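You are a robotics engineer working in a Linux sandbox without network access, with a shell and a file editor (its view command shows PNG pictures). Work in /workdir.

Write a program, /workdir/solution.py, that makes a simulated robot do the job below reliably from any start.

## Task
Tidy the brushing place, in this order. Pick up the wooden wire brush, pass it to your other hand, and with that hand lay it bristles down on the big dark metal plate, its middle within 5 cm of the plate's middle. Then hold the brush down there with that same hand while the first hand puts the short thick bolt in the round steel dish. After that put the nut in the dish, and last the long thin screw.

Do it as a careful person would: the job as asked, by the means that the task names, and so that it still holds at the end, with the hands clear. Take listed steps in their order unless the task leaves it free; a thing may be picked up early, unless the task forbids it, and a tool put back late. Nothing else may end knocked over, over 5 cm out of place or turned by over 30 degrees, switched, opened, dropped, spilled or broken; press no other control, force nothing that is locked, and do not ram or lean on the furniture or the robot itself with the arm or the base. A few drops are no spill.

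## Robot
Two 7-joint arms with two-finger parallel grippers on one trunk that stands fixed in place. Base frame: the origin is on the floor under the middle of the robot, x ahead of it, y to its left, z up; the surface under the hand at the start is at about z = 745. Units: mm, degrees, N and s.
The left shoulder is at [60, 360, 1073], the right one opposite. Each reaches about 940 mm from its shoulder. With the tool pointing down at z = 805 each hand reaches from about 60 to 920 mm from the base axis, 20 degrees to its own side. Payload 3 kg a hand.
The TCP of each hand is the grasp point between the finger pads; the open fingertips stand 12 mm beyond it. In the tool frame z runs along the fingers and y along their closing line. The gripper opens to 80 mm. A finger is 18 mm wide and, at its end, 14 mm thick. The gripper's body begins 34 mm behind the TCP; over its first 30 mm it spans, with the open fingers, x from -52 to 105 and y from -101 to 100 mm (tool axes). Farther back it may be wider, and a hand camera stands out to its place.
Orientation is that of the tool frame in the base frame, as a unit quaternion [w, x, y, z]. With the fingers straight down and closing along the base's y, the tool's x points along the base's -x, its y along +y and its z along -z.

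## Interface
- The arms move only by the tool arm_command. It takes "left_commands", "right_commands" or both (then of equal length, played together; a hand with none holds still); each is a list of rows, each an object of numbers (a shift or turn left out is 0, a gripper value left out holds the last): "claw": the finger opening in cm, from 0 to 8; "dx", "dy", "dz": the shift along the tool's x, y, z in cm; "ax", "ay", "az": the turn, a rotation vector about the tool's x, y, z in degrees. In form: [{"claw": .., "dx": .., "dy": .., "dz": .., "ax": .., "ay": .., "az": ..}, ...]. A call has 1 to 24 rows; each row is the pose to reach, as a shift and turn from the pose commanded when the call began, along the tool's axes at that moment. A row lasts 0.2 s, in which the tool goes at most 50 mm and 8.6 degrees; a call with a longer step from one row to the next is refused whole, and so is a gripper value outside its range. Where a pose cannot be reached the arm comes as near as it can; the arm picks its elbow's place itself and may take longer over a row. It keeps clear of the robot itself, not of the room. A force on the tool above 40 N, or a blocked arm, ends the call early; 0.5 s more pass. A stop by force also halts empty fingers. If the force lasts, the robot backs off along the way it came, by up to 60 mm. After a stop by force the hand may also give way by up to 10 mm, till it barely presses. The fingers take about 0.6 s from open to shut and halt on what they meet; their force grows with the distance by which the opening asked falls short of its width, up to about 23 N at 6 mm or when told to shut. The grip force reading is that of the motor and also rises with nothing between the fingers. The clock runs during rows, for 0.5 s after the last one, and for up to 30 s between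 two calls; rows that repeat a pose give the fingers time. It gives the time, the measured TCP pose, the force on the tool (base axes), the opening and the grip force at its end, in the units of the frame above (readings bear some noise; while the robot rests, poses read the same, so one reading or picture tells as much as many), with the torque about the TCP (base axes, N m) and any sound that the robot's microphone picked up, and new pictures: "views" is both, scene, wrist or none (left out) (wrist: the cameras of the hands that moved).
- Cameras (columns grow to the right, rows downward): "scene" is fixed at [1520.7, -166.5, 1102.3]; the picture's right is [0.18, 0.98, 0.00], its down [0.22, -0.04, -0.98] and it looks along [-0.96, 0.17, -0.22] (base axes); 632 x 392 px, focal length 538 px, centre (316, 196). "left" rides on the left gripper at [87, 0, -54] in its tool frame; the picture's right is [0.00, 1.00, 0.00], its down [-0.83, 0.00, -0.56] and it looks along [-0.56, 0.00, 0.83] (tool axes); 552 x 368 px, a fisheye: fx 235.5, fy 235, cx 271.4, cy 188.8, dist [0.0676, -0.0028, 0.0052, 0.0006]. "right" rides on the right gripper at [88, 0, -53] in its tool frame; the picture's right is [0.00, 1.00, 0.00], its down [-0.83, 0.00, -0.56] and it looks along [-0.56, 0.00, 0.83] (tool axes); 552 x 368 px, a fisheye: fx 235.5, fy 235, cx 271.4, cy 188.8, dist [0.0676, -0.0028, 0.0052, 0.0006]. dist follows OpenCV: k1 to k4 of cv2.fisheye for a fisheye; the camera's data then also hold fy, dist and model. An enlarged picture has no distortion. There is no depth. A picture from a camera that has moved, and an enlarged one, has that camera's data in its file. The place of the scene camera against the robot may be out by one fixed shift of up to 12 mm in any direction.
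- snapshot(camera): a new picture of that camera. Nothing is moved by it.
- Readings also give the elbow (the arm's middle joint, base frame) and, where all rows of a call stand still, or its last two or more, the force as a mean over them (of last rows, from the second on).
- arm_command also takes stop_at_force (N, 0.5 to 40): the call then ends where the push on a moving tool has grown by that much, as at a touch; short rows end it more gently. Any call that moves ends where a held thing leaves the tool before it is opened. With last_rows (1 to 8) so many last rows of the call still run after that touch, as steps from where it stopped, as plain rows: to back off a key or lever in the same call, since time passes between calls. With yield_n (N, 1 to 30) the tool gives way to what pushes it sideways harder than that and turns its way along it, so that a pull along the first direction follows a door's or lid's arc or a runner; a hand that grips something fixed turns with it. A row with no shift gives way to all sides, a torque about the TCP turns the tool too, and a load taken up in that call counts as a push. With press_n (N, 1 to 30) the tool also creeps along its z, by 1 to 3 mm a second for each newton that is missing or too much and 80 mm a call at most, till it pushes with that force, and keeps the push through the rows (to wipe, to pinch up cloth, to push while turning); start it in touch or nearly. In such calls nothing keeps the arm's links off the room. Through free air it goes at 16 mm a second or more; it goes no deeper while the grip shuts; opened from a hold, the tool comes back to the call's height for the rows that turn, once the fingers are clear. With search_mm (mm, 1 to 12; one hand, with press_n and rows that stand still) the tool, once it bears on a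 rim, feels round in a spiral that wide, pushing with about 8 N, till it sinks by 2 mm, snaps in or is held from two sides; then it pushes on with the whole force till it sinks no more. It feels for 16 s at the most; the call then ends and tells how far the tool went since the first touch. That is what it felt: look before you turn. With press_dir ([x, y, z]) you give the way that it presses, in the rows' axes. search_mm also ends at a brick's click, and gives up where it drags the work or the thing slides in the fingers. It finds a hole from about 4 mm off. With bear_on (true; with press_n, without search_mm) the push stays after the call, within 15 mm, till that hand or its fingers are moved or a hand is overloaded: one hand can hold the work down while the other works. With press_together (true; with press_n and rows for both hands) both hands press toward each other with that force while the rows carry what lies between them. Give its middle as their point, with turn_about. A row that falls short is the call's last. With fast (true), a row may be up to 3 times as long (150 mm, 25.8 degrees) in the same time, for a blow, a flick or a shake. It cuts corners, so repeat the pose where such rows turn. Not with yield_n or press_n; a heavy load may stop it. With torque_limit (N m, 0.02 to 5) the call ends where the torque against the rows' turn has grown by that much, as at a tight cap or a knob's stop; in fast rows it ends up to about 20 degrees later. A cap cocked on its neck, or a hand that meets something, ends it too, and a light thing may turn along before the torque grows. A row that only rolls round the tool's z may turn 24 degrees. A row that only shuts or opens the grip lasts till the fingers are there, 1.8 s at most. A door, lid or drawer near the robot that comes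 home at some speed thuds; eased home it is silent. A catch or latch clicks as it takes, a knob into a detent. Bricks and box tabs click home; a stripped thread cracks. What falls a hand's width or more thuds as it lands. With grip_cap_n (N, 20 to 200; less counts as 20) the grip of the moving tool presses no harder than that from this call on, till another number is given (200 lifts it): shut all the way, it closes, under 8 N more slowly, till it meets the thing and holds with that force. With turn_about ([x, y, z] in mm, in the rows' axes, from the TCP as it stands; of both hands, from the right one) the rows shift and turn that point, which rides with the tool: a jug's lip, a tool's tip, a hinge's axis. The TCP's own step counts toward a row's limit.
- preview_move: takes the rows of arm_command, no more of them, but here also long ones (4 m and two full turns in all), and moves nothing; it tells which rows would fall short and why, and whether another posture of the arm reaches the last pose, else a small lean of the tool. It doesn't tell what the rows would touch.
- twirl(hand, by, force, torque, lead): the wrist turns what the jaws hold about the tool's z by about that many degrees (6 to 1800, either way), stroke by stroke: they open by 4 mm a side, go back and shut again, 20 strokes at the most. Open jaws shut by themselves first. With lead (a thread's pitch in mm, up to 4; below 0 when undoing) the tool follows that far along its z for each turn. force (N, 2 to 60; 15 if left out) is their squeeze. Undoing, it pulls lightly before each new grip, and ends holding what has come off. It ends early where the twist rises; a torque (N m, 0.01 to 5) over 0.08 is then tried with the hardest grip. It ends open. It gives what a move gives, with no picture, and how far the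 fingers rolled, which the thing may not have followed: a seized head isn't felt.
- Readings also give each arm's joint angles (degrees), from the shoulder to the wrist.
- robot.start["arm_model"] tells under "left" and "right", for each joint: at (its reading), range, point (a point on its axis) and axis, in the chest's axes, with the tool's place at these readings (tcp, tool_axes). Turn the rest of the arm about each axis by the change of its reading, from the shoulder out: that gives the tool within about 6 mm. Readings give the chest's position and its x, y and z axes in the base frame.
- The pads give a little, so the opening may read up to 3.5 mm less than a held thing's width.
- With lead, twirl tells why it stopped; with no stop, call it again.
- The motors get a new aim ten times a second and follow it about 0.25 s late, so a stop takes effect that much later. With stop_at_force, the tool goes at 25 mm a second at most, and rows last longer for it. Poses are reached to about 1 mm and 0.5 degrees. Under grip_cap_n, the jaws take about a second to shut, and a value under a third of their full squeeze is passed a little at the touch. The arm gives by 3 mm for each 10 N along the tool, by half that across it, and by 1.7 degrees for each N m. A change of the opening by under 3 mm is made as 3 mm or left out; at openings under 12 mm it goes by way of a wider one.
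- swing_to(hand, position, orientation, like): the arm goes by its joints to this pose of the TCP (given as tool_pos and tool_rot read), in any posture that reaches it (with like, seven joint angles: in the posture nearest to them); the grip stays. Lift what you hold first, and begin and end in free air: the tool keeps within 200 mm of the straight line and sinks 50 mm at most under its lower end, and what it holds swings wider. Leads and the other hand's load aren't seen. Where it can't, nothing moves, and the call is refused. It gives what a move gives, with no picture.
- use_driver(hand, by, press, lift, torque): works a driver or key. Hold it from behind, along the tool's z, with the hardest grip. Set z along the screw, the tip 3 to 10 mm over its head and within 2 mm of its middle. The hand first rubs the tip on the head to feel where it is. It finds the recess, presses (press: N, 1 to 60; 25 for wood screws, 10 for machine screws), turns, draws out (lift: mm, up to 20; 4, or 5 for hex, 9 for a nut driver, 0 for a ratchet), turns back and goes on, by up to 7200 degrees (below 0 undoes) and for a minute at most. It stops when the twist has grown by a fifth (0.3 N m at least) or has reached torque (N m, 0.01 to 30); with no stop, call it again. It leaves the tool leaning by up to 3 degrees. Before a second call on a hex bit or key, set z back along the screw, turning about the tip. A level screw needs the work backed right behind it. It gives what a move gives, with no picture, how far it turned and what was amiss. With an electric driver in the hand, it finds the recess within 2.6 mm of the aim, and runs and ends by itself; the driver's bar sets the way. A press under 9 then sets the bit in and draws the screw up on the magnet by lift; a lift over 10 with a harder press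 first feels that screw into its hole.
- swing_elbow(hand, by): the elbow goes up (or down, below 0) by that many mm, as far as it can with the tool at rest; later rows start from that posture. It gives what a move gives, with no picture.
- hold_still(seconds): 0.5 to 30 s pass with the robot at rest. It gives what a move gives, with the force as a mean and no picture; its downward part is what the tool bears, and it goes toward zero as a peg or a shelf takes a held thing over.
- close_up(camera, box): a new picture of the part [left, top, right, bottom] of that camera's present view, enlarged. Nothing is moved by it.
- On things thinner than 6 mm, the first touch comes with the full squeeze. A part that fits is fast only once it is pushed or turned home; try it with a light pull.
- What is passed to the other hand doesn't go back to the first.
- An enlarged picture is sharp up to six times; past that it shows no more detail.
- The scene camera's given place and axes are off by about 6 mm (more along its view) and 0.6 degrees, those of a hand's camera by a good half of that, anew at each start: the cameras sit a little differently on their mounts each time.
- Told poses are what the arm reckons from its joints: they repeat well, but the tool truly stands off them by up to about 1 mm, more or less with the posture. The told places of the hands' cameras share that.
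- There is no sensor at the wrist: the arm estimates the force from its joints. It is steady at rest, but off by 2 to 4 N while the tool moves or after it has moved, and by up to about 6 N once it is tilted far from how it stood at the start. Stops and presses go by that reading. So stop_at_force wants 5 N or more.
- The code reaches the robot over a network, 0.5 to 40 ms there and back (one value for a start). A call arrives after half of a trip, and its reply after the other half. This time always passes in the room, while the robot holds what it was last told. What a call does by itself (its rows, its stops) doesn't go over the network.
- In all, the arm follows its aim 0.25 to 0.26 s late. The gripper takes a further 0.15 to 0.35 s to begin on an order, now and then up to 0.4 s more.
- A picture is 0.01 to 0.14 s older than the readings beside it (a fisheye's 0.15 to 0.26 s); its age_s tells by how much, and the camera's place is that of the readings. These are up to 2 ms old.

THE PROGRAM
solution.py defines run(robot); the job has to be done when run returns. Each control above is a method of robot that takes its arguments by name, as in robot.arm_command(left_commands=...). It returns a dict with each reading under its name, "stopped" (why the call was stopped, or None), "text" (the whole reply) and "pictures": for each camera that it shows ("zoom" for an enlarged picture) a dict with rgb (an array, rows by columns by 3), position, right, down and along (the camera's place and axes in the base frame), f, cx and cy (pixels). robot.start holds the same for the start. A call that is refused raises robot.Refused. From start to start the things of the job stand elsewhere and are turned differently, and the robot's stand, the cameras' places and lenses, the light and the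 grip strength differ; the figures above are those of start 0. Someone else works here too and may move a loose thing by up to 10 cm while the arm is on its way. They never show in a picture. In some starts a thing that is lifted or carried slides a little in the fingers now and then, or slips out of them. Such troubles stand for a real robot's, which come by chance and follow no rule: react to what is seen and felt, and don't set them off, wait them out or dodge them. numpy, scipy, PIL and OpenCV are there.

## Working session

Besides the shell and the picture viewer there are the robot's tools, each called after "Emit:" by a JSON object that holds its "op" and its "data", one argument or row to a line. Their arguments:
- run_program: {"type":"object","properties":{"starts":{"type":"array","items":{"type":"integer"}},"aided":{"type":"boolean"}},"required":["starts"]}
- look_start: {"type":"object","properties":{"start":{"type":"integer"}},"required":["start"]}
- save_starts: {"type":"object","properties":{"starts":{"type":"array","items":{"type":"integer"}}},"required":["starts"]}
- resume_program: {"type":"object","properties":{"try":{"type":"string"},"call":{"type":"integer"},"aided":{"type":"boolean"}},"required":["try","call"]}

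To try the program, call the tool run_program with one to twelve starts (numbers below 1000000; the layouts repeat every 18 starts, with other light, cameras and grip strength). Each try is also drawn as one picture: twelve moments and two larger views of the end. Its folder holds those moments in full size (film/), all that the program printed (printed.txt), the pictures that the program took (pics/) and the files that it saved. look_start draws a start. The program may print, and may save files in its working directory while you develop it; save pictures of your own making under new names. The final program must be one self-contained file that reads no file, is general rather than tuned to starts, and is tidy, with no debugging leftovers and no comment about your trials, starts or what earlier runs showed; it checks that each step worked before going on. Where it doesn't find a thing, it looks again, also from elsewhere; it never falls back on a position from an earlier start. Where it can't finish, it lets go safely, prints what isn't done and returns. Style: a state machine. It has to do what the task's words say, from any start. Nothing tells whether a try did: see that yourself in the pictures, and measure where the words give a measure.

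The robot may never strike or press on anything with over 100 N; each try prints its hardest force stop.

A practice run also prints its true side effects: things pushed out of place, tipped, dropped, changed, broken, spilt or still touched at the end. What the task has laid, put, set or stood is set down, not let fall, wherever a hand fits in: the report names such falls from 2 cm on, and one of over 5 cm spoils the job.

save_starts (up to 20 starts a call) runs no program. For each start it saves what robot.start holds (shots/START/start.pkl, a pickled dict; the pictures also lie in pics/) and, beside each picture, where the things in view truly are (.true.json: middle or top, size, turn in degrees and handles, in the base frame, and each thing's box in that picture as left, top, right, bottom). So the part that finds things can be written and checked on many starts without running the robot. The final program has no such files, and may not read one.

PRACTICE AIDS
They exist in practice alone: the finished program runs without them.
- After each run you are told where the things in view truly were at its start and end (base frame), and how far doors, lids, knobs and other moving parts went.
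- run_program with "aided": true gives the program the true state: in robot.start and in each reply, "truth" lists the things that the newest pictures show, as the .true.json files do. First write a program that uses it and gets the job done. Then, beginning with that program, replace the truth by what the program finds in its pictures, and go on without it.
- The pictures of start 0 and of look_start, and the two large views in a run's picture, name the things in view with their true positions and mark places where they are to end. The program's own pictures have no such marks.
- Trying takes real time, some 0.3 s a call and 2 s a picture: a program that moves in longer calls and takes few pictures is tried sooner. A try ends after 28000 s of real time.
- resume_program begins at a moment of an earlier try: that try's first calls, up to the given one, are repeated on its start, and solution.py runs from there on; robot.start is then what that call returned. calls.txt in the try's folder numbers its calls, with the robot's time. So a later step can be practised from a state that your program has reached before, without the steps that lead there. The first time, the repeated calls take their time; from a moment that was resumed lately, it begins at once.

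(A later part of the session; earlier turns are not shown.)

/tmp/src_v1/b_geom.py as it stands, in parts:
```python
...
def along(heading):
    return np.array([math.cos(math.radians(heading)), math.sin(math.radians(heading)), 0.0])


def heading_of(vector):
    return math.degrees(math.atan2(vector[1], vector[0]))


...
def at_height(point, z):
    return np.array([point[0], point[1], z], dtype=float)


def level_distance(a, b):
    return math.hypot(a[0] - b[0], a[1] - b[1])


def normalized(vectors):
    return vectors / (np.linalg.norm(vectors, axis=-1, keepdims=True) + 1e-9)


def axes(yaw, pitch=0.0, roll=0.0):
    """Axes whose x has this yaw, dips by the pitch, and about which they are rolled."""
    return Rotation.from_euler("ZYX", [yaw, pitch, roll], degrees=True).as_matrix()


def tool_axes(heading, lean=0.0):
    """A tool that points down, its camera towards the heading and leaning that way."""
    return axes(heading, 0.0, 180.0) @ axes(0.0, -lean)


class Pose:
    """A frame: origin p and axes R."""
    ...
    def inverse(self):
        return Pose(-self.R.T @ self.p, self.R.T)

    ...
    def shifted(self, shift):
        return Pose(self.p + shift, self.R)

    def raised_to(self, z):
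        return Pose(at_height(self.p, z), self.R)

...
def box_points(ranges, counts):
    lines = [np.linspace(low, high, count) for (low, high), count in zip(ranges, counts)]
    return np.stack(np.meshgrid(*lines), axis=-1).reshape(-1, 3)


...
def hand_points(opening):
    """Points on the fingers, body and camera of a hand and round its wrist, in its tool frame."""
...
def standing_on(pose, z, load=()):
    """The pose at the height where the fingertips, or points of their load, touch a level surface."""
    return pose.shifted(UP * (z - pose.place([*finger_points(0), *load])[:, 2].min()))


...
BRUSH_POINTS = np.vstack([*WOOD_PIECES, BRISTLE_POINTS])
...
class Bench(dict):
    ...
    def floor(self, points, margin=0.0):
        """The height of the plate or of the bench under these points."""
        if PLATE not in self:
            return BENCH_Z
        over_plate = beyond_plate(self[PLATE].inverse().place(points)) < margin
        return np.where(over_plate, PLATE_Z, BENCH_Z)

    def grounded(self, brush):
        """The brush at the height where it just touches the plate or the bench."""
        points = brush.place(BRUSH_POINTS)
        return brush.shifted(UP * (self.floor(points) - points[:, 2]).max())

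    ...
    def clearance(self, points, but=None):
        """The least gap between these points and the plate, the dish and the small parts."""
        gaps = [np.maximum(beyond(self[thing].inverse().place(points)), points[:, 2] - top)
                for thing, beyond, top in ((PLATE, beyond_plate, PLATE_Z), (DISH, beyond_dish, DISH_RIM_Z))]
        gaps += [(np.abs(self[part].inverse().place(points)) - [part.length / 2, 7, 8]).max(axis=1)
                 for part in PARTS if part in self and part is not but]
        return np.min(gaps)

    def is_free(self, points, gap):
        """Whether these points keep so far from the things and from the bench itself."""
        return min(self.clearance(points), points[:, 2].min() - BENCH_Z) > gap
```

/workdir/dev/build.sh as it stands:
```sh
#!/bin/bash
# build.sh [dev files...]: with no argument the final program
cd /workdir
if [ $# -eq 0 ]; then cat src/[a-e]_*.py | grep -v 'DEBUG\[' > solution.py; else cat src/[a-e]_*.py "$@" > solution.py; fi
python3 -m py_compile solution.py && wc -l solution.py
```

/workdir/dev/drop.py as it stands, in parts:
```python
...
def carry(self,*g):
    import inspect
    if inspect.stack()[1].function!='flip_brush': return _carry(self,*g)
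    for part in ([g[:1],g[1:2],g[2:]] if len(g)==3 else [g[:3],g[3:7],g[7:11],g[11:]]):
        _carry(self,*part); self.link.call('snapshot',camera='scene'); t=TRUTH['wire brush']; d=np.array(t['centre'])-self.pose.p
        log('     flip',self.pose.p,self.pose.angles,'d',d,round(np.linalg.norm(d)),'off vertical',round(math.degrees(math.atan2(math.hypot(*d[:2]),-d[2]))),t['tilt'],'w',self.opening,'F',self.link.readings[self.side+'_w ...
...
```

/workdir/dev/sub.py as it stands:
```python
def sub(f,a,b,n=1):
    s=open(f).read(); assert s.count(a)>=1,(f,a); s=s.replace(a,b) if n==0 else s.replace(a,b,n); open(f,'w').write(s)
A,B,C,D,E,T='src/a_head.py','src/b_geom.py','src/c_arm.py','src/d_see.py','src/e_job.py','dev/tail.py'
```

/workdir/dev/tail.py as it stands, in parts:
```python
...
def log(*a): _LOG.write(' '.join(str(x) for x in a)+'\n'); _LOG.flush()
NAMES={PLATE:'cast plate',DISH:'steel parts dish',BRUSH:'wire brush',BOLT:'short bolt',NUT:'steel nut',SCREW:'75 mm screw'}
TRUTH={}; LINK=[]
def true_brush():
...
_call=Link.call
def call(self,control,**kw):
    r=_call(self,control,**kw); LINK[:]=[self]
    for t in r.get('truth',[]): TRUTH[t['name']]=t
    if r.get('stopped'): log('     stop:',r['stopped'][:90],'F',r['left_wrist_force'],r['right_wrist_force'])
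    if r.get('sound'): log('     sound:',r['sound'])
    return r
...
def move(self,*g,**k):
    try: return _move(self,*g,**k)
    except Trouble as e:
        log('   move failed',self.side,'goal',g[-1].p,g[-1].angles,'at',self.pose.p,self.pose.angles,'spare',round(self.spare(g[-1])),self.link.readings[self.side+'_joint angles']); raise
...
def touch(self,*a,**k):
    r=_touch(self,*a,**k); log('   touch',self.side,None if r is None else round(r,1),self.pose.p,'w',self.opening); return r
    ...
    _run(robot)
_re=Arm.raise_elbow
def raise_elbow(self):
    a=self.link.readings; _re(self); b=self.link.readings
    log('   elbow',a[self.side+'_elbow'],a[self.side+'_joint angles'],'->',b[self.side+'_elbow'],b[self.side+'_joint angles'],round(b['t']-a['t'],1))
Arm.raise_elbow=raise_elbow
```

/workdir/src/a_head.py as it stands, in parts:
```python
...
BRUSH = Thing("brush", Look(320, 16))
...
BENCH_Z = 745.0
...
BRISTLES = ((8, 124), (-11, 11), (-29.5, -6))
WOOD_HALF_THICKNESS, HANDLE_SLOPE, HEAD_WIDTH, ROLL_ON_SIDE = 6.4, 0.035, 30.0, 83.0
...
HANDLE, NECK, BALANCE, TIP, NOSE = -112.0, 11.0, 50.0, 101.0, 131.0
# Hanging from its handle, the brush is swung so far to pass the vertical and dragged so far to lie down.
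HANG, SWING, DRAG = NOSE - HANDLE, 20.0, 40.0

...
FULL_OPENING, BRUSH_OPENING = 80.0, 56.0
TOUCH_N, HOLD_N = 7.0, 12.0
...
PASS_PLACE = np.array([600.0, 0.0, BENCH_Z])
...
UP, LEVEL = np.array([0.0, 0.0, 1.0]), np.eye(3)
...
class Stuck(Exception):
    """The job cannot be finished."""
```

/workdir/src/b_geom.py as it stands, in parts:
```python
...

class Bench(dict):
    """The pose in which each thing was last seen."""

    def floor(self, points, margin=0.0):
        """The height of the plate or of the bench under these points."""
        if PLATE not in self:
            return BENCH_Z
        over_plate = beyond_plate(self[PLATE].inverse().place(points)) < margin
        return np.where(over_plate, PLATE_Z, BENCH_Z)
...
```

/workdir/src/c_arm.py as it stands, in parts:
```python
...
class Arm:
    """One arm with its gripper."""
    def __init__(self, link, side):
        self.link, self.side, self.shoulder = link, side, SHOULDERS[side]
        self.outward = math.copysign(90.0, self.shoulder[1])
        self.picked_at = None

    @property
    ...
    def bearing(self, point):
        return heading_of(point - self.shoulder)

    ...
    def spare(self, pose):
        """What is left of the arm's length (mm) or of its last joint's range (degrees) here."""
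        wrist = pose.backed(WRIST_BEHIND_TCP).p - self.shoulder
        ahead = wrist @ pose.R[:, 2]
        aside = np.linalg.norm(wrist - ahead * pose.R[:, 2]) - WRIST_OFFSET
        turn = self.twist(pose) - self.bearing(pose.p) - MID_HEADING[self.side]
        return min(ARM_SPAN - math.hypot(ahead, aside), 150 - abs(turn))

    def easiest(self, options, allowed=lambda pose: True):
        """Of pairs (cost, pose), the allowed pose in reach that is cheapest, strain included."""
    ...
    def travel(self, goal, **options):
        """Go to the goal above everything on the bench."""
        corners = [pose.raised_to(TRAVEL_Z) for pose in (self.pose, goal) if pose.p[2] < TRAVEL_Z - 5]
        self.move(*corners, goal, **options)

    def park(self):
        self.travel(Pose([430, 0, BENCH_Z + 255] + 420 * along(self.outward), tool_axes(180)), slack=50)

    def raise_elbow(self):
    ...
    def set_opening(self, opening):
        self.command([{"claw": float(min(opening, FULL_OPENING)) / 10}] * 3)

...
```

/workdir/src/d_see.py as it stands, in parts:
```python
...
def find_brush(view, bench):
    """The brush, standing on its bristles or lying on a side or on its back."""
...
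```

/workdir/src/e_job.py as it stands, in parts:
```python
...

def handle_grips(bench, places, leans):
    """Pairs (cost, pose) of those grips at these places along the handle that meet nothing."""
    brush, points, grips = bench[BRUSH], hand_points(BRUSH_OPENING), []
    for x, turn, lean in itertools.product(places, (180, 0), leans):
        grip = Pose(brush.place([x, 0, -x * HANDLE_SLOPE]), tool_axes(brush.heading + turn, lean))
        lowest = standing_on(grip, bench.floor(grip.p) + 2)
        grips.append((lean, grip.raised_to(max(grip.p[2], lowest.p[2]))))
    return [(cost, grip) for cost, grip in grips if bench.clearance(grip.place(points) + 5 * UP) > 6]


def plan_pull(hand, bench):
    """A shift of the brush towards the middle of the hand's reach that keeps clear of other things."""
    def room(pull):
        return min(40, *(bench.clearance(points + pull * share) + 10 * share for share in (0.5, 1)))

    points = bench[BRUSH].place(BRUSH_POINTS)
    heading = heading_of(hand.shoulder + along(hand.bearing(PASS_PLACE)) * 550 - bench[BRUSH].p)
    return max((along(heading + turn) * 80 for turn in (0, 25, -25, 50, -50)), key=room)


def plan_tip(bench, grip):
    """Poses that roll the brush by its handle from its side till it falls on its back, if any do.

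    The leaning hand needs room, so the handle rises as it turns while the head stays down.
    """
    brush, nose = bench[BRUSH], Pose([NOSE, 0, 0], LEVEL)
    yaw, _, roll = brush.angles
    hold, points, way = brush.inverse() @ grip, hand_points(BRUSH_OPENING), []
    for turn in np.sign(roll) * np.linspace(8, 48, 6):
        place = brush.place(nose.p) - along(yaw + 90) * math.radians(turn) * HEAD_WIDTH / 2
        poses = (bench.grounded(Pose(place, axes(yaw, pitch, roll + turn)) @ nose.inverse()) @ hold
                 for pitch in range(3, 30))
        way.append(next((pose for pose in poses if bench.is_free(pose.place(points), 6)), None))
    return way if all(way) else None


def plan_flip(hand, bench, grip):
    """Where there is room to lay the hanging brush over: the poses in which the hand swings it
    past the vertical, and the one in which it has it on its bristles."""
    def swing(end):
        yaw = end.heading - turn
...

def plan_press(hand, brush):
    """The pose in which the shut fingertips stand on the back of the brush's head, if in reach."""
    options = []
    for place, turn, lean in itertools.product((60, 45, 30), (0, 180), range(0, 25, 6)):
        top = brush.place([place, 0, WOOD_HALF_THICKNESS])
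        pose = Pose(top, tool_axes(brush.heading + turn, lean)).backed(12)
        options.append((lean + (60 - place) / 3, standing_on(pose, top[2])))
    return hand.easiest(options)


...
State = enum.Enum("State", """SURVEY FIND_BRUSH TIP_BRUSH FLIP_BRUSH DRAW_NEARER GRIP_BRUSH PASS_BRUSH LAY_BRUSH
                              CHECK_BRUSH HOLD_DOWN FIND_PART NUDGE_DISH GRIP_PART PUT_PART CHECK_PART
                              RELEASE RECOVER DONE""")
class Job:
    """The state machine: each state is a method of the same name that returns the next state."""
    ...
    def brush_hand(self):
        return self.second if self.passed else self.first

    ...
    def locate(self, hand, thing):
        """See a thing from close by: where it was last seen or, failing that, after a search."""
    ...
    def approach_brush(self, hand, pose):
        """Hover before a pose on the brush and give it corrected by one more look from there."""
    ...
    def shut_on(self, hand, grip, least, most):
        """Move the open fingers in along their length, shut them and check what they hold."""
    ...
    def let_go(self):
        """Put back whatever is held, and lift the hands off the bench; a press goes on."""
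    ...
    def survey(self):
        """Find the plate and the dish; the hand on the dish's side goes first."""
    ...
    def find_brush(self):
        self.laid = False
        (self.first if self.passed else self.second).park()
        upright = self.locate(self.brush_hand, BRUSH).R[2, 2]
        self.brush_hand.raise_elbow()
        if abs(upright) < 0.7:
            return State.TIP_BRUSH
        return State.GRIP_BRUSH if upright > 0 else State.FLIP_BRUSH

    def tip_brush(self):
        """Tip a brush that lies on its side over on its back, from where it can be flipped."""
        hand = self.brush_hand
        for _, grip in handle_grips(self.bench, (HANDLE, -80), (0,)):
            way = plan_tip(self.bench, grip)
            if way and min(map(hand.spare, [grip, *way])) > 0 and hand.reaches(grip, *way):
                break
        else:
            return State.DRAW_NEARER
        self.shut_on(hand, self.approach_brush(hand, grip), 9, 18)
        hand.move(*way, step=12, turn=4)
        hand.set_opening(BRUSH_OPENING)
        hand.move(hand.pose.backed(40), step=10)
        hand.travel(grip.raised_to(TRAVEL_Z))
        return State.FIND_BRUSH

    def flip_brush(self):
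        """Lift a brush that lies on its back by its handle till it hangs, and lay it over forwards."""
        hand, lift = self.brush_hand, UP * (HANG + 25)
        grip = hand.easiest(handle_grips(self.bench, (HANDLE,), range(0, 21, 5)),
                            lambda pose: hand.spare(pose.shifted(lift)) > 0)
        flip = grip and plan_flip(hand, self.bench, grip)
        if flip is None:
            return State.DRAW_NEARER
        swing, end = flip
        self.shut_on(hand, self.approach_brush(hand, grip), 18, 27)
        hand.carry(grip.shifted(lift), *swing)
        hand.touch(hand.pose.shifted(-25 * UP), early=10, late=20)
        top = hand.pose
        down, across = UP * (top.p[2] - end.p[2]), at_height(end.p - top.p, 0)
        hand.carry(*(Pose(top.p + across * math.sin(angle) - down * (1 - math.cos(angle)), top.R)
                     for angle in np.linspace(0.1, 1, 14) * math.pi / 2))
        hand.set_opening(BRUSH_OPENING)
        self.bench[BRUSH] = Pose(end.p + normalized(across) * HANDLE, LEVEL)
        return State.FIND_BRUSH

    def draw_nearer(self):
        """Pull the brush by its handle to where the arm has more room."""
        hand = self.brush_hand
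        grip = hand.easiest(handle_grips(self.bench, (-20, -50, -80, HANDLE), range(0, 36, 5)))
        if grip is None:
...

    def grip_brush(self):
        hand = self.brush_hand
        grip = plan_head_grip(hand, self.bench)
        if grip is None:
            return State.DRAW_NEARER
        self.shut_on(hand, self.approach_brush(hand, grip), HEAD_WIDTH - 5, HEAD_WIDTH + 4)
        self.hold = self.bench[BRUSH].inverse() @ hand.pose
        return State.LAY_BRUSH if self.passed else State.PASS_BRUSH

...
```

```bash
cd /workdir && grep -A1 "Trouble stopped in row" runs/017_start6/log.txt runs/017_start0/log.txt| grep RECOVER | cut -c1-200; for s in 1 2 8; do echo "=========== $s"; sed -n '/DROP/,$p' runs/017_start$s/log.txt | grep -v "elbow\|touch left" | cut -c1-200 | sed 's/wR.*brush \[/[/' | head -48; done
```

```text
runs/017_start6/log.txt-245s RECOVER wR 55.7 wL 0.0 FL [-1.2, 0.6, 0.2] brush [689.0, 213.0, 779.0] 93.0 178
runs/017_start6/log.txt-265s RECOVER wR 55.7 wL 0.0 FL [-1.0, -0.8, -1.6] brush [690.0, 200.0, 779.0] 93.0 178
runs/017_start0/log.txt-56s RECOVER wR 0.0 wL 79.9 FL [0.4, -2.0, -1.4] brush [563.0, -3.0, 763.0] 63.0 178
runs/017_start0/log.txt-192s RECOVER wR 55.8 wL 0.0 FL [0.9, -0.9, 0.5] brush [608.0, 345.0, 781.0] -101.0 0
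=========== 1
  DROP right [ 776.7 -216.2  830.9] [-134.6   14.6  136. ]
  !! Trouble dropped on purpose
38s RECOVER [787.0, -98.0, 759.0] -132.0 83
39s FIND_BRUSH [787.0, -98.0, 759.0] -132.0 83
   spot r brush [ 792.7 -105.3  760.4] [-132.5    0.   -83. ] ERR [ 1.6 -0.2 -0.3] [-0.1  0.5 -0. ] tilt 83 0.94 [4549, 2875]
   spot r brush [ 792.4 -105.   760.4] [-133.    0.  -83.] ERR [ 1.6 -0.3 -0.7] [-0.1  1.  -0. ] tilt 83 0.91 [4585, 3037]
47s TIP_BRUSH [787.0, -98.0, 759.0] -132.0 83
47s DRAW_NEARER [787.0, -98.0, 759.0] -132.0 83
   find_brush_near NONE 0.0
  !! Trouble the brush is no longer where it was seen
50s RECOVER [825.0, -16.0, 759.0] -134.0 83
52s FIND_BRUSH [825.0, -16.0, 759.0] -134.0 83
   spot r brush [831.1 -23.5 760.4] [-133.7    0.   -83. ] ERR [ 1.2 -0.2  0.2] [ 0.  -0.3 -0. ] tilt 83 0.92 [4419, 2602]
   spot r brush [830.  -23.3 760.4] [-134.4    0.   -83. ] ERR [ 1.8 -0.3 -0.8] [-0.   0.4 -0. ] tilt 83 0.87 [4653, 3118]
59s TIP_BRUSH [825.0, -16.0, 759.0] -134.0 83
59s DRAW_NEARER [825.0, -16.0, 759.0] -134.0 83
   find_brush_near [832.8 -22.2 760.4] [-133.5    0.   -83. ] ERR [-0.9 -0.1  0.5] [ 0.1 -0.5 -0. ] tilt 83 0.78
     stop: stopped in row 1 (right hand): the force on the tool changed by as much as was asked; the  F [0.3, -0.7, -0.4] [0.3, -0.2, 1.3]
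   move failed right goal [844.5  -9.5 761.9] [-134.4   30.  -180. ] at [840.7 -14.6 777.9] [-134.3   29.1 -179.8] spare 2 [12.6, 74.3, 18.2, 54.4, -6.2, 26.7, -27.1]
  !! Trouble stopped in row 1 (right hand): the force on the tool changed by as much as was asked
65s RECOVER [826.0, -9.0, 759.0] -133.0 85
67s FIND_BRUSH [823.0, -9.0, 759.0] -133.0 83
   spot r brush [828.7 -16.1 760.4] [-134.1    0.   -83. ] ERR [ 1.3 -0.2 -0.4] [-0.1  1.1 -0. ] tilt 83 0.84 [4632, 3013]
73s TIP_BRUSH [823.0, -9.0, 759.0] -133.0 83
73s DRAW_NEARER [823.0, -9.0, 759.0] -133.0 83
   find_brush_near NONE 0.64
  !! Trouble the brush is no longer where it was seen
76s RECOVER [823.0, -9.0, 759.0] -133.0 83
78s FIND_BRUSH [823.0, -9.0, 759.0] -133.0 83
   spot r brush [829.  -15.9 760.4] [-134.    0.  -83.] ERR [ 1.  -0.2 -0.3] [-0.1  1.  -0. ] tilt 83 0.85 [4648, 3122]
83s TIP_BRUSH [823.0, -9.0, 759.0] -133.0 83
83s DRAW_NEARER [823.0, -9.0, 759.0] -133.0 83
   find_brush_near NONE 0.62
  !! Trouble the brush is no longer where it was seen
86s RECOVER [823.0, -9.0, 759.0] -133.0 83
88s FIND_BRUSH [823.0, -9.0, 759.0] -133.0 83
   spot r brush [828.2 -16.5 760.4] [-134.    0.  -83.] ERR [ 1.9 -0.3 -0.5] [-0.1  1.  -0. ] tilt 83 0.87 [4642, 3111]
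93s TIP_BRUSH [823.0, -9.0, 759.0] -133.0 83
93s DRAW_NEARER [823.0, -9.0, 759.0] -133.0 83
   find_brush_near [832.  -15.4 760.4] [-133.3    0.   -83. ] ERR [-1.5 -0.   1.5] [-0.   0.3 -0. ] tilt 83 0.79
     stop: stopped in row 1 (right hand): the force on the tool changed by as much as was asked; the  F [0.3, 1.8, -0.6] [-1.8, -1.6, 3.6]
   move failed right goal [842.6  -2.6 761.9] [-134.   30. -180.] at [838.   -8.9 778.1] [-134.    29.2 -180. ] spare 0 [13.6, 74.0, 17.2, 54.6, -4.2, 26.5, -28.0]
  !! Trouble stopped in row 1 (right hand): the force on the tool changed by as much as was asked
99s RECOVER [825.0, -4.0, 759.0] -133.0 84
101s FIND_BRUSH [824.0, -4.0, 759.0] -133.0 83
   spot r brush [829.3 -11.4 760.4] [-134.    0.  -83.] ERR [ 1.8 -0.3 -0.5] [-0.1  1.  -0. ] tilt 83 0.85 [4606, 2855]
106s TIP_BRUSH [824.0, -4.0, 759.0] -133.0 83
106s DRAW_NEARER [824.0, -4.0, 759.0] -133.0 83
=========== 2
  DROP right [571.3 -93.7 830.4] [-130.3   14.2 -136.2]
  !! Trouble dropped on purpose
41s RECOVER [613.0, -7.0, 775.0] -92.0 68
42s FIND_BRUSH [613.0, -7.0, 775.0] -92.0 68
   spot r brush [603.  -10.9 778.8] [-91.3   9.   83. ] ERR [ 4.2 -0.1  1. ] [-8.1  4.  14.7] tilt 68 0.87 [5631, 4493]
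   spot r brush [602.3 -10.5 778.8] [-90.8   9.   83. ] ERR [ 3.9 -0.4  1.7] [-7.9  4.5 14.6] tilt 68 0.88 [6036, 5145]
50s TIP_BRUSH [613.0, -7.0, 775.0] -92.0 68
   find_brush_near NONE 0.0
  !! Trouble the brush is no longer where it was seen
53s RECOVER [661.0, -22.0, 759.0] -98.0 83
55s FIND_BRUSH [661.0, -22.0, 759.0] -98.0 83
   spot r brush [669.  -23.7 760.4] [-98.8   0.  -83. ] ERR [ 0.5 -0.4 -1.3] [-0.1  0.8 -0. ] tilt 83 0.87 [4981, 2309]
   spot r brush [669.1 -22.5 760.4] [-98.3   0.  -83. ] ERR [-0.7 -0.4 -1.3] [-0.   0.3 -0. ] tilt 83 0.93 [4564, 1850]
64s TIP_BRUSH [661.0, -22.0, 759.0] -98.0 83
64s DRAW_NEARER [661.0, -22.0, 759.0] -98.0 83
   find_brush_near [669.1 -23.  760.4] [-97.5   0.  -83. ] ERR [-0.1 -0.4 -1.2] [ 0.1 -0.5 -0. ] tilt 83 0.9
76s FIND_BRUSH [624.0, -92.0, 759.0] -97.0 83
   spot r brush [631.5 -94.4 760.4] [-97.1   0.  -83. ] ERR [ 1.5 -0.4 -1.6] [-0.   0.1 -0. ] tilt 83 0.93 [4729, 2081]
83s TIP_BRUSH [624.0, -92.0, 759.0] -97.0 83
83s DRAW_NEARER [624.0, -92.0, 759.0] -97.0 83
   find_brush_near [631.5 -93.7 760.4] [-96.4   0.  -83. ] ERR [ 0.8 -0.4 -1.7] [ 0.1 -0.6 -0. ] tilt 83 0.9
96s FIND_BRUSH [560.0, -132.0, 759.0] -104.0 83
   spot r brush [ 565.4 -136.5  766.5] [-103.2    3.   -83. ] ERR [ 3.1 -6.6 -2.3] [ 3.1 -0.4 -0. ] tilt 83 0.88 [4623, 2651]
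102s TIP_BRUSH [560.0, -132.0, 759.0] -104.0 83
   find_brush_near [ 562.9 -148.4  766.5] [-104.1    3.   -83. ] ERR [15.2 -6.6 -1.8] [3.  0.4 0. ] tilt 83 0.87
120s FIND_BRUSH [567.0, -120.0, 759.0] -109.0 83
   spot r brush [ 572.5 -122.9  766.5] [-108.7    3.   -83. ] ERR [ 1.  -6.7 -2.5] [ 3.   0.1 -0. ] tilt 83 0.88 [4562, 2870]
126s TIP_BRUSH [567.0, -120.0, 759.0] -109.0 83
126s DRAW_NEARER [567.0, -120.0, 759.0] -109.0 83
   find_brush_near NONE 0.85
  !! Trouble the brush is no longer where it was seen
129s RECOVER [567.0, -120.0, 759.0] -109.0 83
131s FIND_BRUSH [567.0, -120.0, 759.0] -109.0 83
   spot r brush [ 572.7 -123.1  766.5] [-109.2    3.   -83. ] ERR [ 1.  -6.6 -2.2] [3.  0.5 0. ] tilt 83 0.89 [4599, 3004]
137s TIP_BRUSH [567.0, -120.0, 759.0] -109.0 83
137s DRAW_NEARER [567.0, -120.0, 759.0] -109.0 83
   find_brush_near [ 572.4 -127.7  766.5] [-108.9    3.   -83. ] ERR [ 5.6 -6.5 -1. ] [3.  0.3 0. ] tilt 83 0.77
   move failed right goal [539.9 -18.9 771.3] [-108.9    0.  -180. ] at [545.9 -27.9 771.8] [-110.5   -0.7 -179.4] spare 141 [13.4, 38.1, 20.0, 115.8, -26.4, 30.7, -17.1]
  !! Trouble the right arm fell short
147s RECOVER [521.0, -65.0, 762.0] -110.0 89
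     stop: stopped in row 8 (right hand): the force on the tool changed by as much as was asked; the  F [-0.7, -0.8, 1.4] [1.0, -1.0, 0.4]
164s FIND_BRUSH [562.0, -111.0, 759.0] -105.0 83
   spot r brush [ 568.6 -113.7  767.1] [-104.9    3.   -83. ] ERR [ 0.9 -7.1 -1.5] [3.  0.2 0. ] tilt 83 0.91 [4465, 2069]
170s TIP_BRUSH [562.0, -111.0, 759.0] -105.0 83
   find_brush_near NONE 0.84
  !! Trouble the brush is no longer where it was seen
173s RECOVER [562.0, -111.0, 759.0] -105.0 83
175s FIND_BRUSH [562.0, -111.0, 759.0] -105.0 83
=========== 8
  DROP right [611.3 -45.  832. ] [ -98.1   10.5 -137.3]
  !! Trouble dropped on purpose
57s RECOVER [618.0, -72.0, 764.0] 76.0 8
58s FIND_BRUSH [618.0, -72.0, 764.0] 76.0 8
   spot r brush [617.5 -72.5 773.1] [75.3 -8.   0. ] ERR [ 0.6  0.3 -0.4] [-0.7 -0.4 -0.1] tilt 8 0.96 [6123, 4728]
63s GRIP_BRUSH [618.0, -72.0, 764.0] 76.0 8
   find_brush_near [619.7 -68.4 773.1] [75.3 -8.   0. ] ERR [ 5.  -0.8 -1. ] [-0.7 -0.4 -0.1] tilt 8 0.97
71s PASS_BRUSH [619.0, -72.0, 764.0] 76.0 8
   find_held_brush [600.4 -60.  817.5] [90.  -1.1 -0.1] ERR [ 1.   0.6 -1. ] [-0.  -1.1 -0.1] tilt 0 0.98
88s LAY_BRUSH [601.0, -61.0, 809.0] 90.0 0
  DROP left [733.5 178.5 830.2] [ 115.3   14.5 -136. ]
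  !! Trouble dropped on purpose
97s RECOVER [783.0, 91.0, 775.0] 122.0 83
   move failed left goal [ 430.  420. 1000.] [180.   0. 180.] at [738.2 176.7 860.4] [ 113.6   15.  -140.9] spare 114 [6.5, 88.1, -15.2, 6.7, 46.4, 113.4, -61.6]
  !! Trouble the left arm fell short
99s RECOVER [783.0, 91.0, 775.0] 122.0 83
   move failed left goal [ 430.  420. 1000.] [180.   0. 180.] at [738.6 177.7 860.4] [ 113.6   14.9 -141. ] spare 114 [6.8, 88.3, -20.4, 6.7, 51.5, 113.6, -61.8]
  !! Trouble the left arm fell short
100s RECOVER [783.0, 91.0, 775.0] 122.0 83
   move failed left goal [ 430.  420. 1000.] [180.   0. 180.] at [738.6 178.5 861.9] [ 114.1   14.8 -141.2] spare 114 [6.7, 88.9, -25.2, 5.4, 56.5, 113.9, -61.0]
  !! Trouble the left arm fell short
101s RECOVER [783.0, 91.0, 775.0] 122.0 83
   move failed left goal [ 430.  420. 1000.] [180.   0. 180.] at [739.2 179.4 861.1] [ 114.    14.7 -141. ] spare 114 [7.2, 88.6, -30.3, 6.4, 61.3, 114.0, -61.6]
  !! Trouble the left arm fell short
101s RECOVER [783.0, 91.0, 775.0] 122.0 83
   move failed left goal [ 430.  420. 1000.] [180.   0. 180.] at [739.2 179.  861.6] [ 114.    14.7 -141.2] spare 114 [7.5, 88.7, -35.2, 6.4, 66.1, 114.2, -61.7]
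  !! Trouble the left arm fell short
102s RECOVER [783.0, 91.0, 775.0] 122.0 83
   move failed left goal [ 430.  420. 1000.] [180.   0. 180.] at [739.6 180.1 862.3] [ 114.5   14.3 -140.9] spare 114 [7.6, 88.3, -35.2, 7.0, 66.0, 114.3, -61.4]
  !! Trouble the left arm fell short
103s RECOVER [783.0, 91.0, 775.0] 122.0 83
   move failed left goal [ 430.  420. 1000.] [180.   0. 180.] at [739.6 180.8 862.9] [ 114.5   14.2 -141.1] spare 114 [7.7, 88.7, -41.7, 6.5, 72.4, 114.7, -61.2]
  !! Trouble the left arm fell short
104s RECOVER [783.0, 91.0, 775.0] 122.0 83
   move failed left goal [ 430.  420. 1000.] [180.   0. 180.] at [740.  181.9 862.7] [ 114.5   14.3 -141. ] spare 114 [7.8, 88.5, -41.7, 7.0, 72.3, 114.7, -61.5]
  !! Trouble the left arm fell short
105s RECOVER [783.0, 91.0, 775.0] 122.0 83
   move failed left goal [ 430.  420. 1000.] [180.   0. 180.] at [740.2 182.7 863.9] [ 114.6   14.3 -141. ] spare 114 [7.9, 88.8, -46.9, 6.6, 77.5, 115.0, -61.4]
  !! Trouble the left arm fell short
105s RECOVER [783.0, 91.0, 775.0] 122.0 83
   move failed left goal [ 430.  420. 1000.] [180.   0. 180.] at [740.2 182.8 863.7] [ 115.2   13.8 -140.8] spare 114 [8.0, 88.7, -46.9, 7.0, 77.5, 115.0, -60.9]
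  !! Trouble the left arm fell short
106s RECOVER [783.0, 91.0, 775.0] 122.0 83
   move failed left goal [ 430.  420. 1000.] [180.   0. 180.] at [739.9 184.2 864.8] [ 115.1   13.8 -141. ] spare 114 [7.8, 89.0, -50.6, 6.4, 81.2, 115.4, -60.7]
  !! Trouble the left arm fell short
107s RECOVER [783.0, 91.0, 775.0] 122.0 83
   move failed left goal [ 430.  420. 1000.] [180.   0. 180.] at [740.8 185.6 864.9] [ 115.1   13.8 -141. ] spare 114 [7.9, 88.8, -50.6, 6.8, 81.1, 115.4, -61.0]
  !! Trouble the left arm fell short
```

```bash
cd /workdir && cat > /tmp/ed.py <<'EOF'
exec(open('dev/sub.py').read())
s=open(E).read()
a=s.index('def handle_grips'); b=s.index('def plan_press')
s=s[:a]+'''def handle_grips(bench, places, leans):
    """Pairs (cost, pose) of the grips at these places along the handle that meet nothing.

    The hand leans over the head by the lean, with its camera on either side.
    """
    def is_clear(grip):
        points = grip.place(hand_points(BRUSH_OPENING))
        return bench.is_free(points + 5 * UP, 5.5) and beyond_head(brush.inverse().place(points)).min() > 4

    brush, grips = bench[BRUSH], []
    for x, turn, lean in itertools.product(places, (180, 0), leans):
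        R = tool_axes(brush.heading + turn, -lean if turn else lean)
        grip = Pose(brush.place([x, 0, -x * HANDLE_SLOPE]), R)
        lowest = standing_on(grip, bench.floor(grip.p) + 1)
        grips.append((abs(lean - leans[0]), grip.raised_to(max(grip.p[2], lowest.p[2]))))
    return [(cost, grip) for cost, grip in grips if is_clear(grip)]


def plan_pull(hand, bench):
    """A shift of the brush towards the middle of the hand's reach, and away from other things."""
    def cost(pull):
        gaps = [bench.clearance(points + pull * share) for share in (0, 0.3, 0.6, 1)]
        blocked = min(gaps) < min(gaps[0] - 1, 5)
        return 1000 * blocked + level_distance(bench[BRUSH].p + pull, middle) - 3 * min(gaps[-1], 50)

    points = bench[BRUSH].place(BRUSH_POINTS)
    middle = hand.shoulder + along(hand.bearing(PASS_PLACE)) * 550
    return min((along(heading) * 80 for heading in range(0, 360, 15)), key=cost)


def plan_tip(hand, bench):
    """The pose in which the shut fingers stand before the bristles of a brush on its side."""
    brush, options = bench[BRUSH], []
    for x, turn, lean in itertools.product((BALANCE, 30, 75), (0, 180), (0, 10, -10)):
        R = tool_axes(heading_of(brush.R[:, 2]) + turn, lean)
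        pose = Pose(brush.place([x, 0, BRISTLES[2][0] - 16]), R)
        options.append((abs(lean) + abs(x - BALANCE) / 3, pose.raised_to(brush.place([x, 0, 0])[2] + 4)))
    return hand.easiest(options, lambda pose: bench.is_free(pose.place(hand_points(0)) + 2 * UP, 4))


def plan_flip(hand, bench, grip):
    """Where there is room to lay the hanging brush over: the poses in which the hand swings it
    past the vertical, and the one in which it has it on its bristles."""
    def swing(end):
        yaw = end.heading - turn
        top = end.p + along(yaw) * (HANG + DRAG) + UP * (HANG - 10)
        return [Pose(top, axes(yaw, pitch) @ axes(-yaw) @ end.R) for pitch in SWING]

    turn, options = grip.heading - bench[BRUSH].heading + 180, []
    strip = box_points(((-160, 240), (-45, 45), BRISTLES[2]), (17, 4, 1))
    for x, y, yaw in itertools.product(range(460, 701, 60), range(-120, 301, 60), range(0, 360, 20)):
        brush = bench.grounded(Pose([x, 0, 0] + along(hand.outward) * y, axes(yaw)))
        points = brush.place(strip)
        even = np.max(bench.floor(points, 10)) == np.min(bench.floor(points, -10))
        if even and bench.clearance(points + 12 * UP) > 10:
            end = Pose(brush.place([HANDLE, 0, -HANDLE * HANDLE_SLOPE]), tool_axes(yaw + turn))
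            options.append((level_distance(brush.p, PASS_PLACE) / 20, end))
    end = hand.easiest(options, lambda end: min(map(hand.spare, swing(end))) > 20)
    return end and (swing(end), end)


'''+s[b:]
a=s.index('    def tip_brush(self)'); b=s.index('    def grip_brush')
s=s[:a]+'''    def tip_brush(self):
        """Push a brush that lies on its side over on its back, from where it can be flipped."""
        hand = self.brush_hand
        start = plan_tip(hand, self.bench)
        if start is None:
            return State.DRAW_NEARER
        start = self.approach_brush(hand, start)
        hand.move(start.shifted(UP * 30), opening=0)
        hand.set_opening(0)
        push = normalized(at_height(self.bench[BRUSH].R[:, 2], 0)) + UP * TIP_SLOPE
        hand.move(start, start.shifted(50 * push), step=5, stop_at_force=TOUCH_N + 2)
        return State.FIND_BRUSH

    def flip_brush(self):
        """Lift a brush that lies on its back by its handle till it hangs, and lay it over forwards."""
        hand, lift = self.brush_hand, UP * (HANG + 25)
        grip = hand.easiest(handle_grips(self.bench, FLIP_PLACES, FLIP_LEANS),
                            lambda pose: hand.spare(pose.shifted(lift)) > 0)
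        flip = grip and plan_flip(hand, self.bench, grip)
        if flip is None:
            return State.DRAW_NEARER
        swing, end = flip
        self.shut_on(hand, self.approach_brush(hand, grip), 18, 27)
        hand.carry(grip.shifted(lift), *swing)
        hand.touch(hand.pose.shifted(-25 * UP), early=10, late=15)
        top = hand.pose
        down, across = UP * (top.p[2] - end.p[2]), at_height(end.p - top.p, 0)
        arc = [top.p + across * math.sin(angle) - down * (1 - math.cos(angle))
               for angle in np.linspace(0.1, 1, 14) * math.pi / 2]
        hand.carry(Pose(arc[0], top.R), *(Pose(point, end.R) for point in arc[1:]))
        hand.set_opening(BRUSH_OPENING)
        self.bench[BRUSH] = Pose(end.p + normalized(across) * HANDLE, LEVEL)
        return State.FIND_BRUSH

    def draw_nearer(self):
        """Pull the brush by its handle to where the arm has more room."""
        hand = self.brush_hand
        leans = sorted(range(-35, 36, 5), key=abs)
        grip = hand.easiest(handle_grips(self.bench, (-20, -50, -80, HANDLE), leans))
        if grip is None:
            raise Stuck("the brush is out of reach")
        pull = plan_pull(hand, self.bench)
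        grip = self.approach_brush(hand, grip)
        self.shut_on(hand, grip, 9, 27)
        hand.move(grip.shifted(pull + UP * 2), step=5, stop_at_force=TOUCH_N + 2)
        hand.set_opening(BRUSH_OPENING)
        self.bench[BRUSH] = self.bench[BRUSH].shifted(hand.pose.p - grip.p)
        return State.FIND_BRUSH

'''+s[b:]
open(E,'w').write(s)
sub(E,'''        (self.first if self.passed else self.second).park()
        upright = self.locate(self.brush_hand, BRUSH).R[2, 2]
        self.brush_hand.raise_elbow()
''','''        self.first.park()
        self.second.park()
        upright = self.locate(self.brush_hand, BRUSH).R[2, 2]
''')
sub(C,'''    def raise_elbow(self):
        self.link.call("swing_elbow", hand=self.side, by=300)

''','')
sub(C,'''        self.travel(Pose([430, 0, BENCH_Z + 255] + 420 * along(self.outward), tool_axes(180)), slack=50)
''','''        """Go to the arm's own side, and back into its usual posture."""
        place = [430, 0, BENCH_Z + 255] + 420 * along(self.outward)
        self.travel(Pose(place, tool_axes(180)), slack=math.inf)
        if math.dist(self.pose.p, place) > 20 or np.abs(self.joints - self.usual_joints)[[1, 2, 4]].max() > 25:
            self.link.call("swing_to", hand=self.side, position=place.tolist(), orientation=[0, 0, 1, 0],
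                           like=self.usual_joints.tolist())
''')
sub(C,'''        self.picked_at = None
''','''        self.usual_joints, self.picked_at = self.joints, None

    @property
    def joints(self):
        return np.array(self.link.readings[f"{self.side}_joint angles"])
''')
sub(B,'''class Bench(dict)''','''def beyond_head(points):
    """How far points in the brush's frame lie outside its head with the bristles."""
    low, high = [0, -HEAD_WIDTH / 2, BRISTLES[2][0]], [NOSE, HEAD_WIDTH / 2, WOOD_HALF_THICKNESS]
    return np.maximum(low - points, points - high).max(axis=-1)


class Bench(dict)''')
sub(A,'HANG, SWING, DRAG = NOSE - HANDLE, 20.0, 40.0','''HANG, SWING, DRAG = NOSE - HANDLE, (20.0, -40.0), 40.0
FLIP_PLACES, FLIP_LEANS, TIP_SLOPE = (HANDLE,), (0, 5, -5, 10, -10, 20, -20), 0.8''')
s=open(T).read(); s=s[:s.index('_re=Arm.raise_elbow')]+'''_park=Arm.park
def park(self):
    t=self.link.readings['t']; n=NCALL[0]; _park(self)
    if NCALL[1]=='swing_to': log('   swung',self.side,NCALL[2],'->',self.joints,round(self.link.readings['t']-t,1))
Arm.park=park
'''
s=s.replace('''    r=_call(self,control,**kw); LINK[:]=[self]''','''    NCALL[:]=[0,control,self.readings.get(kw.get('hand','left')+'_joint angles')]; r=_call(self,control,**kw); LINK[:]=[self]''').replace('TRUTH={};','TRUTH={}; NCALL=[0,0,0];')
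open(T,'w').write(s)
EOF
python3 /tmp/ed.py && cat > dev/fliptest.py <<'EOF'


# ======== development: flip the brush to and fro with different grips
VARIANTS=[(-112,0),(-116,25),(-104,0),(-112,-20),(-120,12),(-95,0)]
def look_truth(job):
    job.first.link.call('snapshot',camera='scene'); return TRUTH['wire brush']
def my_run(self):
    global FLIP_PLACES, FLIP_LEANS
    self.survey(); hand=self.first; k=int(abs(hand.link.robot.start['left_tool_pos'][0]*10))%len(VARIANTS); n=0
    for _ in range(22):
        try:
            st=self.find_brush(); v=None
            if st is State.TIP_BRUSH:
                nx=self.tip_brush(); log('RESULT tip',nx.name,look_truth(self)['tilt'])
            else:
                v=VARIANTS[(k+n)%len(VARIANTS)] if st is State.FLIP_BRUSH else (-112,0)
                FLIP_PLACES,FLIP_LEANS=(v[0],),(v[1],)
                try: nx=self.flip_brush()
                except Trouble as e:
                    log('RESULT',st.name,v,'TROUBLE',str(e)[:70],round(hand.pose.p[2]-BENCH_Z)); n+=st is State.FLIP_BRUSH and 'longer' not in str(e); raise
                log('RESULT',st.name,v,nx.name,look_truth(self)['tilt']); n+=st is State.FLIP_BRUSH and nx is not State.DRAW_NEARER
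            if nx is State.DRAW_NEARER: self.draw_nearer()
        except Trouble as e: self.let_go()
        if n>=len(VARIANTS): break
Job.run=my_run
EOF
sed -i '/^_carry=Arm.carry/,$d' dev/drop.py; dev/build.sh dev/tail.py dev/fliptest.py
```

```text
1338 solution.py
```

Emit:
{"op": "run_program", "data": {
  "starts": [0,3,5,6,8,9],
  "aided": true
}}

```text
start 0: the program ran to its end; ended at 400 s after 309 calls; force stops 0; side effects: none; picture: runs/018_start0/film.png
truly, at the start (base frame, mm): wire brush middle [671.0, 36.0, 765.0], turned 22.0 degrees; cast plate middle [539.0, 383.0, 753.0], turned 103.0 degrees; short bolt middle [622.0, -70.0, 750.0], turned -90.0 degrees; steel parts dish middle [748.0, -241.0, 766.0], turned 138.0 degrees; steel nut middle [408.0, -300.0, 748.0], turned 65.0 degrees; 75 mm screw middle [538.0, -130.0, 749.0], turned -90.0 degrees
truly, at the end (base frame, mm): wire brush middle [574.0, -1.0, 763.0], turned -160.0 degrees; cast plate middle [539.0, 383.0, 753.0], turned 103.0 degrees; short bolt middle [622.0, -70.0, 750.0], turned -90.0 degrees; steel parts dish middle [748.0, -241.0, 766.0], turned 138.0 degrees; steel nut middle [408.0, -300.0, 748.0], turned 65.0 degrees; 75 mm screw middle [538.0, -130.0, 749.0], turned -90.0 degrees
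The brush stands on the plate; the bolt, the nut and the screw lie in the dish.

start 3: the program ran to its end; ended at 397 s after 311 calls; force stops 0; side effects: wire brush is still touched; picture: runs/018_start3/film.png
truly, at the start (base frame, mm): wire brush middle [789.0, -88.0, 765.0], turned -171.0 degrees; cast plate middle [534.0, 224.0, 753.0], turned -101.0 degrees; short bolt middle [572.0, -170.0, 750.0], turned -90.0 degrees; steel parts dish middle [592.0, -410.0, 766.0], turned -15.0 degrees; steel nut middle [392.0, -86.0, 748.0], turned 83.0 degrees; 75 mm screw middle [488.0, -230.0, 749.0], turned -90.0 degrees
truly, at the end (base frame, mm): wire brush middle [261.0, -362.0, 750.0], turned -153.0 degrees; cast plate middle [534.0, 224.0, 753.0], turned -101.0 degrees; short bolt middle [572.0, -170.0, 750.0], turned -90.0 degrees; steel parts dish middle [592.0, -410.0, 766.0], turned -15.0 degrees; steel nut middle [392.0, -86.0, 748.0], turned 83.0 degrees; 75 mm screw middle [488.0, -230.0, 749.0], turned -90.0 degrees; grease brush middle [800.0, 430.0, 753.0], turned -90.0 degrees
The brush stands on the plate; the bolt, the nut and the screw lie in the dish.

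start 5: the program ran to its end; ended at 389 s after 284 calls; force stops 0; side effects: none; picture: runs/018_start5/film.png
truly, at the start (base frame, mm): wire brush middle [737.0, 35.0, 765.0], turned 5.0 degrees; cast plate middle [566.0, 348.0, 753.0], turned 98.0 degrees; short bolt middle [622.0, -120.0, 750.0], turned -90.0 degrees; steel parts dish middle [809.0, -319.0, 766.0], turned 45.0 degrees; steel nut middle [570.0, -130.0, 748.0], turned -179.0 degrees; 75 mm screw middle [538.0, -180.0, 749.0], turned -90.0 degrees
truly, at the end (base frame, mm): wire brush middle [576.0, 0.0, 763.0], turned -160.0 degrees; cast plate middle [566.0, 348.0, 753.0], turned 98.0 degrees; short bolt middle [622.0, -120.0, 750.0], turned -90.0 degrees; steel parts dish middle [809.0, -319.0, 766.0], turned 45.0 degrees; steel nut middle [570.0, -130.0, 748.0], turned -179.0 degrees; 75 mm screw middle [538.0, -180.0, 749.0], turned -90.0 degrees
The brush stands on the plate; the bolt, the nut and the screw lie in the dish.

start 6: the program ran to its end; ended at 420 s after 304 calls; force stops 0; side effects: none; picture: runs/018_start6/film.png
truly, at the start (base frame, mm): wire brush middle [884.0, -202.0, 765.0], turned -165.0 degrees; cast plate middle [634.0, 298.0, 753.0], turned -91.0 degrees; short bolt middle [622.0, -220.0, 750.0], turned -90.0 degrees; steel parts dish middle [766.0, -480.0, 766.0], turned 48.0 degrees; steel nut middle [493.0, -153.0, 748.0], turned 119.0 degrees; 75 mm screw middle [538.0, -280.0, 749.0], turned -90.0 degrees
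truly, at the end (base frame, mm): wire brush middle [680.0, -138.0, 763.0], turned -165.0 degrees; cast plate middle [634.0, 298.0, 753.0], turned -91.0 degrees; short bolt middle [622.0, -220.0, 750.0], turned -90.0 degrees; steel parts dish middle [766.0, -480.0, 766.0], turned 48.0 degrees; steel nut middle [493.0, -153.0, 748.0], turned 119.0 degrees; 75 mm screw middle [538.0, -280.0, 749.0], turned -90.0 degrees
The brush stands on the plate; the bolt, the nut and the screw lie in the dish.

start 8: the program ran to its end; ended at 166 s after 104 calls; force stops 0; side effects: none; picture: runs/018_start8/film.png
truly, at the start (base frame, mm): wire brush middle [583.0, -40.0, 765.0], turned -11.0 degrees; cast plate middle [875.0, 187.0, 753.0], turned 180.0 degrees; short bolt middle [672.0, -120.0, 750.0], turned -90.0 degrees; steel parts dish middle [814.0, -398.0, 766.0], turned -60.0 degrees; steel nut middle [494.0, -144.0, 748.0], turned 67.0 degrees; 75 mm screw middle [588.0, -180.0, 749.0], turned -90.0 degrees
truly, at the end (base frame, mm): wire brush middle [54.0, -158.0, 60.0], turned -8.0 degrees; cast plate middle [875.0, 187.0, 753.0], turned 180.0 degrees; short bolt middle [672.0, -120.0, 750.0], turned -90.0 degrees; steel parts dish middle [814.0, -398.0, 766.0], turned -60.0 degrees; steel nut middle [494.0, -144.0, 748.0], turned 67.0 degrees; 75 mm screw middle [588.0, -180.0, 749.0], turned -90.0 degrees
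Stopped because the brush was not found. Not done: passing the brush, laying the brush on the plate, putting the bolt in the dish, putting the nut in the dish, putting the screw in the dish.

start 9: the program ran to its end; ended at 954 s after 495 calls; force stops 0; side effects: none; picture: runs/018_start9/film.png
truly, at the start (base frame, mm): wire brush middle [650.0, -70.0, 765.0], turned 0.0 degrees; cast plate middle [556.0, 297.0, 753.0], turned 55.0 degrees; short bolt middle [622.0, -170.0, 750.0], turned -90.0 degrees; steel parts dish middle [705.0, -378.0, 766.0], turned -109.0 degrees; steel nut middle [446.0, -162.0, 748.0], turned -61.0 degrees; 75 mm screw middle [538.0, -230.0, 749.0], turned -90.0 degrees
truly, at the end (base frame, mm): wire brush middle [803.0, -59.0, 765.0], turned 0.0 degrees; cast plate middle [556.0, 297.0, 753.0], turned 55.0 degrees; short bolt middle [622.0, -170.0, 750.0], turned -90.0 degrees; steel parts dish middle [705.0, -378.0, 766.0], turned -109.0 degrees; steel nut middle [446.0, -162.0, 748.0], turned -61.0 degrees; 75 mm screw middle [538.0, -230.0, 749.0], turned -90.0 degrees
The brush stands on the plate; the bolt, the nut and the screw lie in the dish.
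```

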